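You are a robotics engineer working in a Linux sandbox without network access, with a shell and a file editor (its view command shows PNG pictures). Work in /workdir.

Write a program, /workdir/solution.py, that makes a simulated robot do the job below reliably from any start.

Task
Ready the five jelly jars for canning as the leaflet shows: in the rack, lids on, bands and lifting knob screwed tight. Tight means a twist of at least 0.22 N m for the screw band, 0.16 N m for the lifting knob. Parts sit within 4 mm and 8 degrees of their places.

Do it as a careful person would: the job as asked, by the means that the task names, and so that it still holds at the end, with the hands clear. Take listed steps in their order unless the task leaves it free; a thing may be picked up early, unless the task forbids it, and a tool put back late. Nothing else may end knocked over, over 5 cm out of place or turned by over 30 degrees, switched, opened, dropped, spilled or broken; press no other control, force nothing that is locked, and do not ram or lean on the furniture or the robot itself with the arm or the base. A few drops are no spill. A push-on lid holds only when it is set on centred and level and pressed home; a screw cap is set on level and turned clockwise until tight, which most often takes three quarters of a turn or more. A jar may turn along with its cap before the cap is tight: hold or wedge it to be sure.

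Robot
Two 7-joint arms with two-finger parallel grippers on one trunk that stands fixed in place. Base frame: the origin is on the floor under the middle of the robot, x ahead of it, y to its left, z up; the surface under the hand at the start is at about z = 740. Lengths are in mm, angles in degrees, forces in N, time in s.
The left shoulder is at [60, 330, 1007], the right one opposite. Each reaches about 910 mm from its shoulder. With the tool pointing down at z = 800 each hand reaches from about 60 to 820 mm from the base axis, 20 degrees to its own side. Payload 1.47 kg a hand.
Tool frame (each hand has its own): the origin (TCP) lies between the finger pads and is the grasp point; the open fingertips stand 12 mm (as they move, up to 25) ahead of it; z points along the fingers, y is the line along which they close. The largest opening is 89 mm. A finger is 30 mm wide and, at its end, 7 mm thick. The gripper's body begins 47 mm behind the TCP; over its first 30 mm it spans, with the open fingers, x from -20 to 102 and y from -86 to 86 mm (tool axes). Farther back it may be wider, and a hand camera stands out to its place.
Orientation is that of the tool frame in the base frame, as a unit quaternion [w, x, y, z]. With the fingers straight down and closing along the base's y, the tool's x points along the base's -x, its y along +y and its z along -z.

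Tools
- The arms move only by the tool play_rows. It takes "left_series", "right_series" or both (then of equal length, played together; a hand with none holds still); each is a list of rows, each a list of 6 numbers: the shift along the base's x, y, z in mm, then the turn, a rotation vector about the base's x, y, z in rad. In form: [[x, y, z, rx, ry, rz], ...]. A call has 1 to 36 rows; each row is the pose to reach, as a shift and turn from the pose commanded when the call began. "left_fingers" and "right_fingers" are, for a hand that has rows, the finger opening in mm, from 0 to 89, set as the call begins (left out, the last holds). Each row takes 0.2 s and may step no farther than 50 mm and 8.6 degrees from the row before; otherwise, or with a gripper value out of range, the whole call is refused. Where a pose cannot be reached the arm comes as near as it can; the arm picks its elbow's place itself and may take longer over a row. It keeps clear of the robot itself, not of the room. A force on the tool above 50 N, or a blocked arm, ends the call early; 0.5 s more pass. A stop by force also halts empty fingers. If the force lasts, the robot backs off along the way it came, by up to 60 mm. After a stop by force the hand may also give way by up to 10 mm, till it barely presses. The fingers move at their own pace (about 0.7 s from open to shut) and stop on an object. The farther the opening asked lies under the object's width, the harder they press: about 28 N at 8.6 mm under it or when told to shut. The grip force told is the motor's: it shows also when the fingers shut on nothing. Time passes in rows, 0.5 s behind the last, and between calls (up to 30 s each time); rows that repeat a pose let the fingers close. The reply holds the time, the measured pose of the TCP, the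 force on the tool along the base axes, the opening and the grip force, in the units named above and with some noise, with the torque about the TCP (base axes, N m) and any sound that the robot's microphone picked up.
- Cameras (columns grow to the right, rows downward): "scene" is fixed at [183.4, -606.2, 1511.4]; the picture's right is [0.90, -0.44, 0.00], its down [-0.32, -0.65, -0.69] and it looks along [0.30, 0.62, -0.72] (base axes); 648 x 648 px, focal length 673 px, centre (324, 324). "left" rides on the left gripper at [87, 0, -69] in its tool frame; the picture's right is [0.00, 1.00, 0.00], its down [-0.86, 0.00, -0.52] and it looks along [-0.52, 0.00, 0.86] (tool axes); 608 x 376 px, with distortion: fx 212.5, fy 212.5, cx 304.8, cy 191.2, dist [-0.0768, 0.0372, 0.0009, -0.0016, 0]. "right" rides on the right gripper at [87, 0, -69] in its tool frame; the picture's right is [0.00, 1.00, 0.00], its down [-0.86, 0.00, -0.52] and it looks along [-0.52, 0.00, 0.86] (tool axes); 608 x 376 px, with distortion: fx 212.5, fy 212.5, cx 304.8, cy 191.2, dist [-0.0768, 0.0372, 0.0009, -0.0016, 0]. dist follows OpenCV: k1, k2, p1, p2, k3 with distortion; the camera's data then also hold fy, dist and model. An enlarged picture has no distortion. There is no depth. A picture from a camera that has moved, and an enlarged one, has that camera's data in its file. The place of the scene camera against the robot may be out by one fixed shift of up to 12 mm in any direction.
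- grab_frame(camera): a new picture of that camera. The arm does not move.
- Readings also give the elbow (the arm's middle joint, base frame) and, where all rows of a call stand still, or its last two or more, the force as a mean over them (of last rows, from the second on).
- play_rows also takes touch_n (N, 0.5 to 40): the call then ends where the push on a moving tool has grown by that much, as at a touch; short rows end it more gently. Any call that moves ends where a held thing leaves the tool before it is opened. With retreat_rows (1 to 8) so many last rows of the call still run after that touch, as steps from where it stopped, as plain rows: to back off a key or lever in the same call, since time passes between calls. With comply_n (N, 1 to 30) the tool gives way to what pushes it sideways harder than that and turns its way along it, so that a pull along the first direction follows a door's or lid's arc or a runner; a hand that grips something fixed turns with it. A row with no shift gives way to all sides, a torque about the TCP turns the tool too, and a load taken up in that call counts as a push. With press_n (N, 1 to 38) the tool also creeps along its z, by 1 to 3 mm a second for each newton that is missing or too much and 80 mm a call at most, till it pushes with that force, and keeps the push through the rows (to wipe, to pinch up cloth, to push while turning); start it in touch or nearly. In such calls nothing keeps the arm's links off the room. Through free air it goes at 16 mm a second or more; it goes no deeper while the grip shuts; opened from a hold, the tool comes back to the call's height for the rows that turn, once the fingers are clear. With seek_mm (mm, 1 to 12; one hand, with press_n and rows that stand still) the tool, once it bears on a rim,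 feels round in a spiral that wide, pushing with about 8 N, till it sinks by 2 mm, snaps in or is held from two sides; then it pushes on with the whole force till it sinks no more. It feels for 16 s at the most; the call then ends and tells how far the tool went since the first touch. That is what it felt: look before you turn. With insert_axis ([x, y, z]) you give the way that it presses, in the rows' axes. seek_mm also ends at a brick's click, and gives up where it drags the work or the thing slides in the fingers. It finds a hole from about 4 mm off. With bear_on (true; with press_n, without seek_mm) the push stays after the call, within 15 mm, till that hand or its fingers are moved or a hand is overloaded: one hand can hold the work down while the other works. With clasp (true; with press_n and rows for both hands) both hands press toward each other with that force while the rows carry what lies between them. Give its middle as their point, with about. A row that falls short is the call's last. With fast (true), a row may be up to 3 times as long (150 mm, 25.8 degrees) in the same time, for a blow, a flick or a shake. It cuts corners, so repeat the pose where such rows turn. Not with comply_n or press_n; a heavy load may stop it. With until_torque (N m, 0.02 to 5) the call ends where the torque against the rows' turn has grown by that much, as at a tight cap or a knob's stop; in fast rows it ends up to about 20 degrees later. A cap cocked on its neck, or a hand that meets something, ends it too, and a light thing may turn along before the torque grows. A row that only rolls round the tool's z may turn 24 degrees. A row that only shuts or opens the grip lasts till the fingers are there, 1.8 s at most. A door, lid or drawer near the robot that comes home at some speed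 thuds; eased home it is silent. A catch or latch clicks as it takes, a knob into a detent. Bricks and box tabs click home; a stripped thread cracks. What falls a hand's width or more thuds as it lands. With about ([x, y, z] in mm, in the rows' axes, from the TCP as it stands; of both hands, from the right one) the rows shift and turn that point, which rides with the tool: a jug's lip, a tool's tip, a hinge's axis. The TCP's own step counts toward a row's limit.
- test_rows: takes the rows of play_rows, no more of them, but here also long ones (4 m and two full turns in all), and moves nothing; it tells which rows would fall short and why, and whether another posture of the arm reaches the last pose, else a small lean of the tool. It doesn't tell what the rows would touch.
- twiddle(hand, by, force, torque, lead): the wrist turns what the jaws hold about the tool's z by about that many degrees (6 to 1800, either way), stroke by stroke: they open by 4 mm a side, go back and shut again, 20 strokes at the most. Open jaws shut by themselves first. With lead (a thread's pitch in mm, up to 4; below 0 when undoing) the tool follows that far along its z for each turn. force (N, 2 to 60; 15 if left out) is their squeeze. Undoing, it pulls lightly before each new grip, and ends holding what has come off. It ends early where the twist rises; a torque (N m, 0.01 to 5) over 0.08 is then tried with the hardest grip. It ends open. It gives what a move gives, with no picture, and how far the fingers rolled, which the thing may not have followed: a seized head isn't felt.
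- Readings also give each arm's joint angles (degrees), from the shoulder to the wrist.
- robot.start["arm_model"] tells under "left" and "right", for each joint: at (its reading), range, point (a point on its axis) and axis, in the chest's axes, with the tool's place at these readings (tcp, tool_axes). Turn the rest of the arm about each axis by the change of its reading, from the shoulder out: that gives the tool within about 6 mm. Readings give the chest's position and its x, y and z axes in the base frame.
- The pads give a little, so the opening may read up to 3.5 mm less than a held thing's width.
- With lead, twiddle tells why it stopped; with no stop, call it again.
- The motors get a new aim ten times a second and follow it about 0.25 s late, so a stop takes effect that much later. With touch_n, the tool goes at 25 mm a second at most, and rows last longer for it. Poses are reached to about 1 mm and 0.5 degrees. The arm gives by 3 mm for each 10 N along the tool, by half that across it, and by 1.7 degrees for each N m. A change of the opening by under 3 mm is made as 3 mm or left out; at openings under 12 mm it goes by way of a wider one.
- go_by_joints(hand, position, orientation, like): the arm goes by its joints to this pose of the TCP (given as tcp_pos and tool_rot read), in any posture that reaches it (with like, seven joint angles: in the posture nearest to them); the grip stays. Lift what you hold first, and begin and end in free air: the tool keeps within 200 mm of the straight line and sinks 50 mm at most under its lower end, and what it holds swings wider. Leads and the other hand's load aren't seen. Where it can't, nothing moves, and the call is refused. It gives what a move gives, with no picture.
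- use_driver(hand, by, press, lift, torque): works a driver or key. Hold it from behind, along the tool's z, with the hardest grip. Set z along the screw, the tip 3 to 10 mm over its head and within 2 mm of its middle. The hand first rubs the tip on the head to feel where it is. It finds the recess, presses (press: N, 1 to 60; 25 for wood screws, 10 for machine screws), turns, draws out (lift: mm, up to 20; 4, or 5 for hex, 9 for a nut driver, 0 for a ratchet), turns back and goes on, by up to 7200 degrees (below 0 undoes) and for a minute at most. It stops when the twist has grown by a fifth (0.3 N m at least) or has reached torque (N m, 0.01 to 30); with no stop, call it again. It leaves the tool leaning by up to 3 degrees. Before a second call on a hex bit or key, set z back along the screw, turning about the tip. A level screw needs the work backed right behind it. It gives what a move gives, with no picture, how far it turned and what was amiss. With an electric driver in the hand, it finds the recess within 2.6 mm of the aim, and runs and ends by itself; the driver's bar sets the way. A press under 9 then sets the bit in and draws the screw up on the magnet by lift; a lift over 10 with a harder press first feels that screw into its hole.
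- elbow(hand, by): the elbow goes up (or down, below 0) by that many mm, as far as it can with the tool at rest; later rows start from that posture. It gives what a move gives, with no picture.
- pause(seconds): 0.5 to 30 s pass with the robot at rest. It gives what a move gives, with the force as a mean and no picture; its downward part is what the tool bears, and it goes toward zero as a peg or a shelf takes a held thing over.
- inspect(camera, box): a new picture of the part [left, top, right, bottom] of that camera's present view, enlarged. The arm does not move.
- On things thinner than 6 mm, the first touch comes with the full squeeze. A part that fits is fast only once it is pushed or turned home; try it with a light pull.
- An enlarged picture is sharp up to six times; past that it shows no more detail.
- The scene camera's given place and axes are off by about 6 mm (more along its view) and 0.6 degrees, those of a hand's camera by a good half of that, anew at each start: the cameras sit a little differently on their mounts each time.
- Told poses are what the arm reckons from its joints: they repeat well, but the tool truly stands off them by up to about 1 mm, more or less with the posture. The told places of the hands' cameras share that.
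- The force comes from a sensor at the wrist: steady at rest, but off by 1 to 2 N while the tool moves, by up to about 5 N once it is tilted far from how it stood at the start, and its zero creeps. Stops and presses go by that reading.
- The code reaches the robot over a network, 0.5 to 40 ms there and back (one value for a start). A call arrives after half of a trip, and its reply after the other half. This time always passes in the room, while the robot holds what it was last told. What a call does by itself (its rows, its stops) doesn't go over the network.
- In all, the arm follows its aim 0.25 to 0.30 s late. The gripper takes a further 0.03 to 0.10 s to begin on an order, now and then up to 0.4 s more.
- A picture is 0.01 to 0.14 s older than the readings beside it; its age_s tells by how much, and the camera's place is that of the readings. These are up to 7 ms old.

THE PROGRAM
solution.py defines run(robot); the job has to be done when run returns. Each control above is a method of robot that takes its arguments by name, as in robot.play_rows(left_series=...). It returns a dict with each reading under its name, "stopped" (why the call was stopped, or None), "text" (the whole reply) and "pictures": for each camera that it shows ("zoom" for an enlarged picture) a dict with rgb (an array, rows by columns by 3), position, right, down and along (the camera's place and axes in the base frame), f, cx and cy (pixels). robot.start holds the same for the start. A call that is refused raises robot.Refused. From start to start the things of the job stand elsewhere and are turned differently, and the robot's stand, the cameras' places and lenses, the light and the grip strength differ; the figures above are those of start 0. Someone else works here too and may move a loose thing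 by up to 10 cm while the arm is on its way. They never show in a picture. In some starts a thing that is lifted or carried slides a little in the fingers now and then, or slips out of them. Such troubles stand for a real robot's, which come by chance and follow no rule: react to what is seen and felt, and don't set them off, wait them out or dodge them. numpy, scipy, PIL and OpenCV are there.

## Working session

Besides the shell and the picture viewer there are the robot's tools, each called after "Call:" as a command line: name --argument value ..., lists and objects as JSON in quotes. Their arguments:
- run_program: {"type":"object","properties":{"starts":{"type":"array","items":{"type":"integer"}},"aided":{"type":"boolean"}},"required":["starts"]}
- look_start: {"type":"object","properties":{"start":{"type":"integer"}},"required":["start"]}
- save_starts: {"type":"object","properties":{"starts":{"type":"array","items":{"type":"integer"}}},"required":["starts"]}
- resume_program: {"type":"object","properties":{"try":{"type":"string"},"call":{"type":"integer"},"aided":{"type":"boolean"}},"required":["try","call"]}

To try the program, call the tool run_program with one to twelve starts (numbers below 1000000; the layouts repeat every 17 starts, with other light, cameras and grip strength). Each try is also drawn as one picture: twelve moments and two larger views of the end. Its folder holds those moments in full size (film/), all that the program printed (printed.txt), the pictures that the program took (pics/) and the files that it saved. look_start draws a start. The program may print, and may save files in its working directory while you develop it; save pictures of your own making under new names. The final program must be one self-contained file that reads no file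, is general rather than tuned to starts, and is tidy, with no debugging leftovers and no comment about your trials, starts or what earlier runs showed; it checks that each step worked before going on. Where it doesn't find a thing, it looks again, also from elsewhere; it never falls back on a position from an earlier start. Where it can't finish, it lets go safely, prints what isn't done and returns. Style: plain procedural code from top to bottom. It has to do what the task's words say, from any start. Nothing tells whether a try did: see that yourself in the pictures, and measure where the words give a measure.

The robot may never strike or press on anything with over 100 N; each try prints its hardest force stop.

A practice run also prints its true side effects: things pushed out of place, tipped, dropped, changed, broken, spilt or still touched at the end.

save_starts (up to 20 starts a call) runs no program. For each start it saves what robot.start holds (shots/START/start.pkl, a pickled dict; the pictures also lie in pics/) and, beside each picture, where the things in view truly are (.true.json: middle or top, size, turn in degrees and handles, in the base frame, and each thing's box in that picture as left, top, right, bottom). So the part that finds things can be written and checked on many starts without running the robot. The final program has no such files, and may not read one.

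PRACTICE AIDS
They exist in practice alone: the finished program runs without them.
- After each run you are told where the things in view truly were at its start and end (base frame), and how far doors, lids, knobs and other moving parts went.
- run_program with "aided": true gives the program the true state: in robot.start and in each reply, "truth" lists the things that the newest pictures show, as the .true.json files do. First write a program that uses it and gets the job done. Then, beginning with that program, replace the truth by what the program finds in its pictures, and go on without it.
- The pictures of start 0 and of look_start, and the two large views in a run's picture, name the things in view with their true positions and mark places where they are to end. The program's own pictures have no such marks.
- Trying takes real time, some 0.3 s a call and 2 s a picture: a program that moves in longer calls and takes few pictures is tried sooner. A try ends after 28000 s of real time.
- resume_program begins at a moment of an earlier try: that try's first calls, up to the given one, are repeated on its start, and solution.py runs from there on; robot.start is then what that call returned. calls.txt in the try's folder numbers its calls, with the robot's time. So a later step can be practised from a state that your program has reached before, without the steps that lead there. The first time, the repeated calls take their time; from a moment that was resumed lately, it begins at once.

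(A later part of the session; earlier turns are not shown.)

```bash
cd /workdir/runs; for r in 019* 020* 021*; do echo "=== $r"; awk '/^def run/,0' $r/solution.py | cut -c1-200 | head -24; cut -c1-150 $r/printed.txt | tail -22; done; echo; cut -c1-200 015*/printed.txt | tail -12;  cut -c1-150 018*/printed.txt | tail
```

```text
=== 019_start4
def run(robot):
    note(robot.start); h='left'; g='right'; O=[]
    rel(robot,g,[-120,0,0])
    done=False
    for s in range(4):
        grip(robot,h,52,3); y=yaw_of(h,pose(h)[1]); p=pose(h)[0]
        go(robot,h,[562,39.5,p[2]],y+180); grip(robot,h,0,4); brief('regrip',h)
        for k in range(6):
            r=note(robot.play_rows(left_series=[[0,0,0,0,0,-np.radians(10*j)] for j in (1,2,3,3,3)],press_n=6,until_torque=.3)); extra(r); brief('t',h)
            if r['stopped']: done=True; break
        if done: break
    for k in range(5):
        r=note(robot.play_rows(left_series=[[0,0,0,0,0,-np.radians(j)] for j in (1,2,2,2,2)])); brief('u',h)
    rel(robot,g,[120,0,0])
    O.append(aim(robot,g,[561,39,865],50))
t 179.9 [561.8  39.5 889.2] [-0.002  0.   ] [-1.9, 1.3, 5.1] [0.02, 0.05, 0.03] 39.0  
t 150.1 [561.8  39.5 889.1] [-0.002  0.001] [-1.7, 1.6, 5.0] [0.03, 0.04, 0.03] 39.0  
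t 120.3 [562.   39.8 889.2] [ 0.002 -0.004] [-2.6, 1.3, 6.8] [0.06, 0.09, 0.02] 39.0  
regrip 300.3 [562.4  39.2 889.8] [-0.    -0.004] [-0.3, -0.1, 0.7] [0.02, -0.03, -0.01] 39.0  
t 270.0 [562.2  39.1 889.6] [-0.003 -0.003] [-3.3, 2.2, 6.7] [0.03, 0.08, 0.02] 39.0  
t 240.3 [562.1  39.3 889.5] [-0.003 -0.002] [-3.0, 1.9, 5.2] [0.03, 0.02, 0.01] 39.0  
t 210.1 [562.   39.3 889.3] [-0.004 -0.001] [-3.1, 2.2, 6.3] [0.05, 0.11, 0.03] 39.0  
t 180.0 [561.9  39.5 889.2] [-0.002  0.002] [-4.2, 2.3, 5.6] [0.02, 0.08, 0.03] 39.0  
t 150.3 [562.   39.6 889. ] [-0.002  0.001] [-2.4, 1.6, 5.3] [-0.01, 0.01, 0.03] 39.0  
t 120.3 [562.1  39.7 888.7] [ 0. -0.] [-3.0, 1.6, 6.4] [0.07, 0.06, 0.04] 39.0  
regrip 300.7 [562.5  39.6 889. ] [-0.    -0.004] [-0.2, 0.2, 0.8] [-0.03, -0.01, 0.0] 39.0  
t 270.6 [562.5  39.6 888.8] [-0.001 -0.001] [-2.7, 1.2, 5.3] [0.06, 0.06, 0.03] 39.0  
t 240.7 [562.6  39.6 888.6] [-0.003 -0.002] [-3.7, 1.5, 7.2] [0.1, 0.02, 0.01] 39.0  
t 210.6 [562.6  39.5 888.5] [-0.004 -0.001] [-3.0, 1.9, 6.8] [0.04, 0.07, 0.03] 39.0  
t 180.7 [562.4  39.5 888.2] [-0.002  0.002] [-2.9, 1.2, 6.9] [0.13, 0.06, 0.03] 39.0  
t 150.5 [562.4  39.5 888.1] [-0.004  0.001] [-2.9, 1.8, 6.9] [0.07, 0.03, 0.02] 39.0  
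t 120.7 [562.3  39.5 887.9] [-0.002  0.001] [-2.6, 1.9, 7.0] [0.09, 0.07, 0.03] 39.0  
u 118.5 [562.4  39.4 887.9] [-0.002  0.001] [-2.8, 1.8, 7.0] [0.05, 0.06, 0.04] 39.0  
u 116.4 [562.4  39.4 887.9] [-0.001  0.003] [-3.0, 1.2, 7.0] [0.1, 0.04, 0.03] 39.0  
u 114.7 [562.4  39.4 887.9] [-0.002  0.001] [-3.0, 1.4, 6.8] [0.07, 0.05, 0.04] 39.0  
u 112.6 [562.4  39.4 887.9] [-0.002  0.001] [-3.0, 1.8, 6.7] [0.04, 0.03, 0.03] 39.0  
u 110.4 [562.4  39.4 887.9] [-0.     0.003] [-2.5, 1.8, 6.7] [0.07, 0.08, 0.02] 39.0  
=== 020_start4
def run(robot):
    note(robot.start); h='left'; g='right'; O=[]
    aim(robot,g,[561,39,865],50)
    rel(robot,g,[-120,0,0])
    done=False
    for s in range(4):
        grip(robot,h,52,3); y=yaw_of(h,pose(h)[1]); p=pose(h)[0]
        go(robot,h,[562.5,39,p[2]],y+180); grip(robot,h,0,4); brief('regrip',h)
        r=note(robot.play_rows(left_series=[[0,0,0,0,0,-np.radians(12*j)] for j in range(1,16)],press_n=4,until_torque=.12)); extra(r); brief('t',h)
        if r['stopped']: done=True; break
    for k in range(8):
        r=note(robot.play_rows(left_series=[[0,0,0,0,0,-np.radians(j)] for j in (1,2,2,2,2)])); brief('u',h)
        if S['left_torque'][2]>.4: break
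    rel(robot,g,[120,0,0])
    O.append(aim(robot,g,[561,39,865],50))
regrip 290.4 [562.6  38.8 888.1] [-0.002 -0.003] [0.6, 0.6, 0.8] [-0.03, -0.05, -0.01] 39.0  
t 110.4 [562.   39.7 887.2] [-0.002  0.001] [-2.7, 2.9, 3.3] [-0.04, -0.09, 0.03] 39.0  
regrip 290.4 [562.3  39.3 887.3] [-0.003 -0.   ] [0.1, 0.2, 1.1] [0.0, -0.03, 0.0] 39.0  
t 110.2 [562.5  38.9 886.4] [-0.002  0.001] [-0.9, 0.7, 4.0] [-0.01, 0.08, 0.03] 39.0  
regrip 290.4 [562.4  38.8 884.9] [-0.005  0.006] [0.0, 0.2, 0.6] [-0.02, -0.02, -0.01] 39.0  
t 110.4 [562.3  39.3 884.1] [ 0.003 -0.002] [-1.4, 2.7, 4.2] [0.09, 0.04, 0.04] 39.0  
regrip 290.4 [562.6  39.  884. ] [-0.004  0.001] [0.2, 0.1, 0.3] [-0.01, 0.03, -0.01] 39.0  
t 110.2 [562.3  39.3 883. ] [0.001 0.002] [-2.1, 1.5, 5.0] [0.05, 0.1, 0.04] 39.0  
u 108.0 [562.3  39.3 883. ] [0.001 0.002] [-2.1, 1.5, 5.1] [0.07, 0.08, 0.04] 39.0  
u 106.0 [562.3  39.3 883. ] [0.003 0.   ] [-2.3, 1.3, 5.3] [0.09, 0.09, 0.03] 39.0  
u 104.3 [562.4  39.3 883. ] [0.001 0.002] [-2.5, 1.2, 5.2] [0.07, 0.08, 0.03] 39.0  
u 102.2 [562.4  39.3 883. ] [0.003 0.   ] [-2.1, 1.3, 5.3] [0.04, 0.13, 0.02] 39.0  
u 100.2 [562.4  39.3 883. ] [0.003 0.   ] [-2.5, 1.7, 5.1] [0.02, 0.06, 0.02] 39.0  
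u 98.1 [562.4  39.3 883. ] [0.003 0.   ] [-2.0, 2.0, 5.4] [0.0, 0.11, 0.02] 39.0  
u 96.0 [562.4  39.3 883. ] [0.003 0.   ] [-1.9, 1.8, 5.3] [0.0, 0.14, 0.02] 39.0  
u 94.2 [562.5  39.3 882.9] [0.003 0.   ] [-2.2, 1.3, 5.5] [0.04, 0.13, 0.02] 39.0  
=== 021_start4
def run(robot):
    note(robot.start); h='left'; g='right'; O=[]
    rel(robot,g,[-120,0,0])
    grip(robot,h,52,3); go(robot,h,[562.6,38.6,887],200)
    t=S['clock']
    r=note(robot.twiddle(hand=h,by=900,force=20,torque=.25,lead=1.25)); extra(r); brief('tw',h,S['clock']-t); print(r['stopped'],[k for k in r if not k.startswith(('left','right'))])
    grip(robot,h,0,5); brief('g',h)
    for k in range(8):
        r=note(robot.play_rows(left_series=[[0,0,0,0,0,-np.radians(j)] for j in (1,2,2,2,2)])); brief('u',h)
        if S['left_torque'][2]>.4: break
    rel(robot,g,[120,0,0])
    O.append(aim(robot,g,[561,39,865],50))
   >> fingers rolled: 549.0 | strokes: 5 | stopped: the twist at the wrist rose to the torque asked for
tw 29.4 [562.8  39.3 881.9] [-0.007 -0.006] [-0.1, 0.0, 0.9] [-0.02, 0.01, 0.0] 58.2  the torque asked for 39.19999999999999
the twist at the wrist rose to the torque asked for ['stopped', 'text', 'clock', 'chest position', 'chest axes', 'fingers rolled', 'strokes', 'truth',
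g 29.4 [562.8  39.3 882. ] [-0.007 -0.004] [-0.2, -0.1, 0.7] [0.0, 0.0, -0.01] 40.0  
u 27.9 [562.8  39.3 882. ] [-0.007 -0.004] [-0.2, -0.2, 0.6] [-0.01, 0.03, 0.25] 40.0  
u 25.8 [562.8  39.3 882. ] [-0.007 -0.004] [0.1, -0.1, 0.6] [-0.02, 0.06, 0.29] 40.0  
u 24.0 [562.8  39.2 882. ] [-0.007 -0.004] [0.0, -0.1, 0.5] [0.0, 0.03, 0.25] 40.0  
u 21.9 [562.8  39.2 882. ] [-0.007 -0.003] [0.1, -0.1, 0.2] [0.01, 0.05, 0.3] 40.0  
u 20.3 [562.9  39.5 882. ] [-0.008 -0.003] [0.0, 0.1, 0.6] [-0.02, 0.05, 0.6] 40.0  

[14.7, 31.3, 62.6, 128.5, -109.5, 92.5, 138.5] [215.0, -241.1, 1245.2] [416.2  85.1 927.3]
[26.6, 49.4, 49.0, 124.3, -119.7, 100.6, 148.6] [260.9, -185.1, 1171.1] [415.8  84.7 806.4] [0.0, 0.0, -0.6] [0.0, -0.04, -0.05]
[32.1, 17.5, -3.1, 118.5, 1.3, 44.1, 34.4] [503.   82.9 831. ]
[23.6, 51.8, 43.1, 117.9, -126.9, 92.9, 145.9] [278.1, -196.0, 1157.9] [488.2  83.1 790.4] [488.89335243  82.51007537 790.37426582] None rack:562,39,800/-90/t0 jar:502,82,782/-58/t0 band:502,82,815/81
54.1 [-0.1, 0.4, -0.2] [0.0, -0.04, -0.07] rack:562,39,800/-90/t0 jar:502,83,782/-57/t0 band:502,83,815/81/t0
grip 185.8 [503.2  82.9 831.5] [-0.002  0.004] [-0.9, 3.3, 3.8] [0.0, -0.04, -0.07] 57.0  rack:562,39,800/-90/t0 jar:503,82,782/-57/t0 band:503,82,815/81/t0
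t 184.2 [503.3  82.8 831.5] [-0.     0.002] [-0.9, 1.8, 3.2] [-0.02, -0.06, 0.15] 57.0  [0.04, 0.03, -0.24]rack:562,39,800/-90/t0 jar:503,82,782/-58/t0 band:503,82,815/80/t0
t 182.2 [503.   82.9 831.4] [-0.002  0.004] [-2.2, 2.3, 4.6] [0.07, -0.01, 0.13] 57.0  [0.03, 0.07, -0.25]rack:562,39,800/-90/t0 jar:503,82,782/-58/t0 band:503,82,815/79/t0
t 180.3 [503.1  82.8 831.4] [-0.002  0.004] [-0.2, 1.5, 2.9] [-0.04, 0.0, 0.28] 57.0  [0.01, -0.1, -0.37]rack:562,39,800/-90/t0 jar:503,82,782/-58/t0 band:503,82,815/77/t0
t 178.6 [503.1  82.7 831.4] [0.006 0.004] [-0.4, 1.3, 3.3] [-0.02, 0.04, 0.39] 57.0  [0.03, -0.1, -0.48]rack:562,39,800/-90/t0 jar:503,82,782/-58/t0 band:503,82,815/76/t0
t 176.7 [503.1  82.8 831.4] [0.002 0.002] [-1.1, 1.4, 1.1] [0.0, 0.0, 0.54] 57.0  [0.01, -0.07, -0.65]rack:562,39,800/-90/t0 jar:503,82,782/-58/t0 band:503,82,815/74/t0
grip 180.1 [369.3 455.1 777.6] [-0.002 -0.   ] [-0.7, -0.2, 0.7] [0.03, -0.1, -0.01] 39.0  
touch 240.0 [560.5  38.  894.8] [0.002 0.001] [-0.6, -0.8, -0.4] [-0.08, -0.05, -0.01] 39.0  the force on the tool changed by as muc 
t 209.9 [559.7  38.9 890.8] [-0.001 -0.002] [-5.6, 1.5, 6.4] [0.05, 0.02, 0.04] 39.0  
t 180.2 [559.4  39.9 890.6] [-0.002 -0.004] [-5.5, 2.2, 6.0] [0.03, 0.02, 0.02] 39.0  
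t 150.1 [560.   40.8 890.5] [-0.007 -0.004] [-6.0, 3.3, 6.5] [-0.02, 0.04, 0.0] 39.0  
t 120.3 [560.6  41.5 890.4] [-0.006 -0.003] [-4.3, 4.5, 5.0] [0.03, 0.21, 0.01] 39.0  
```

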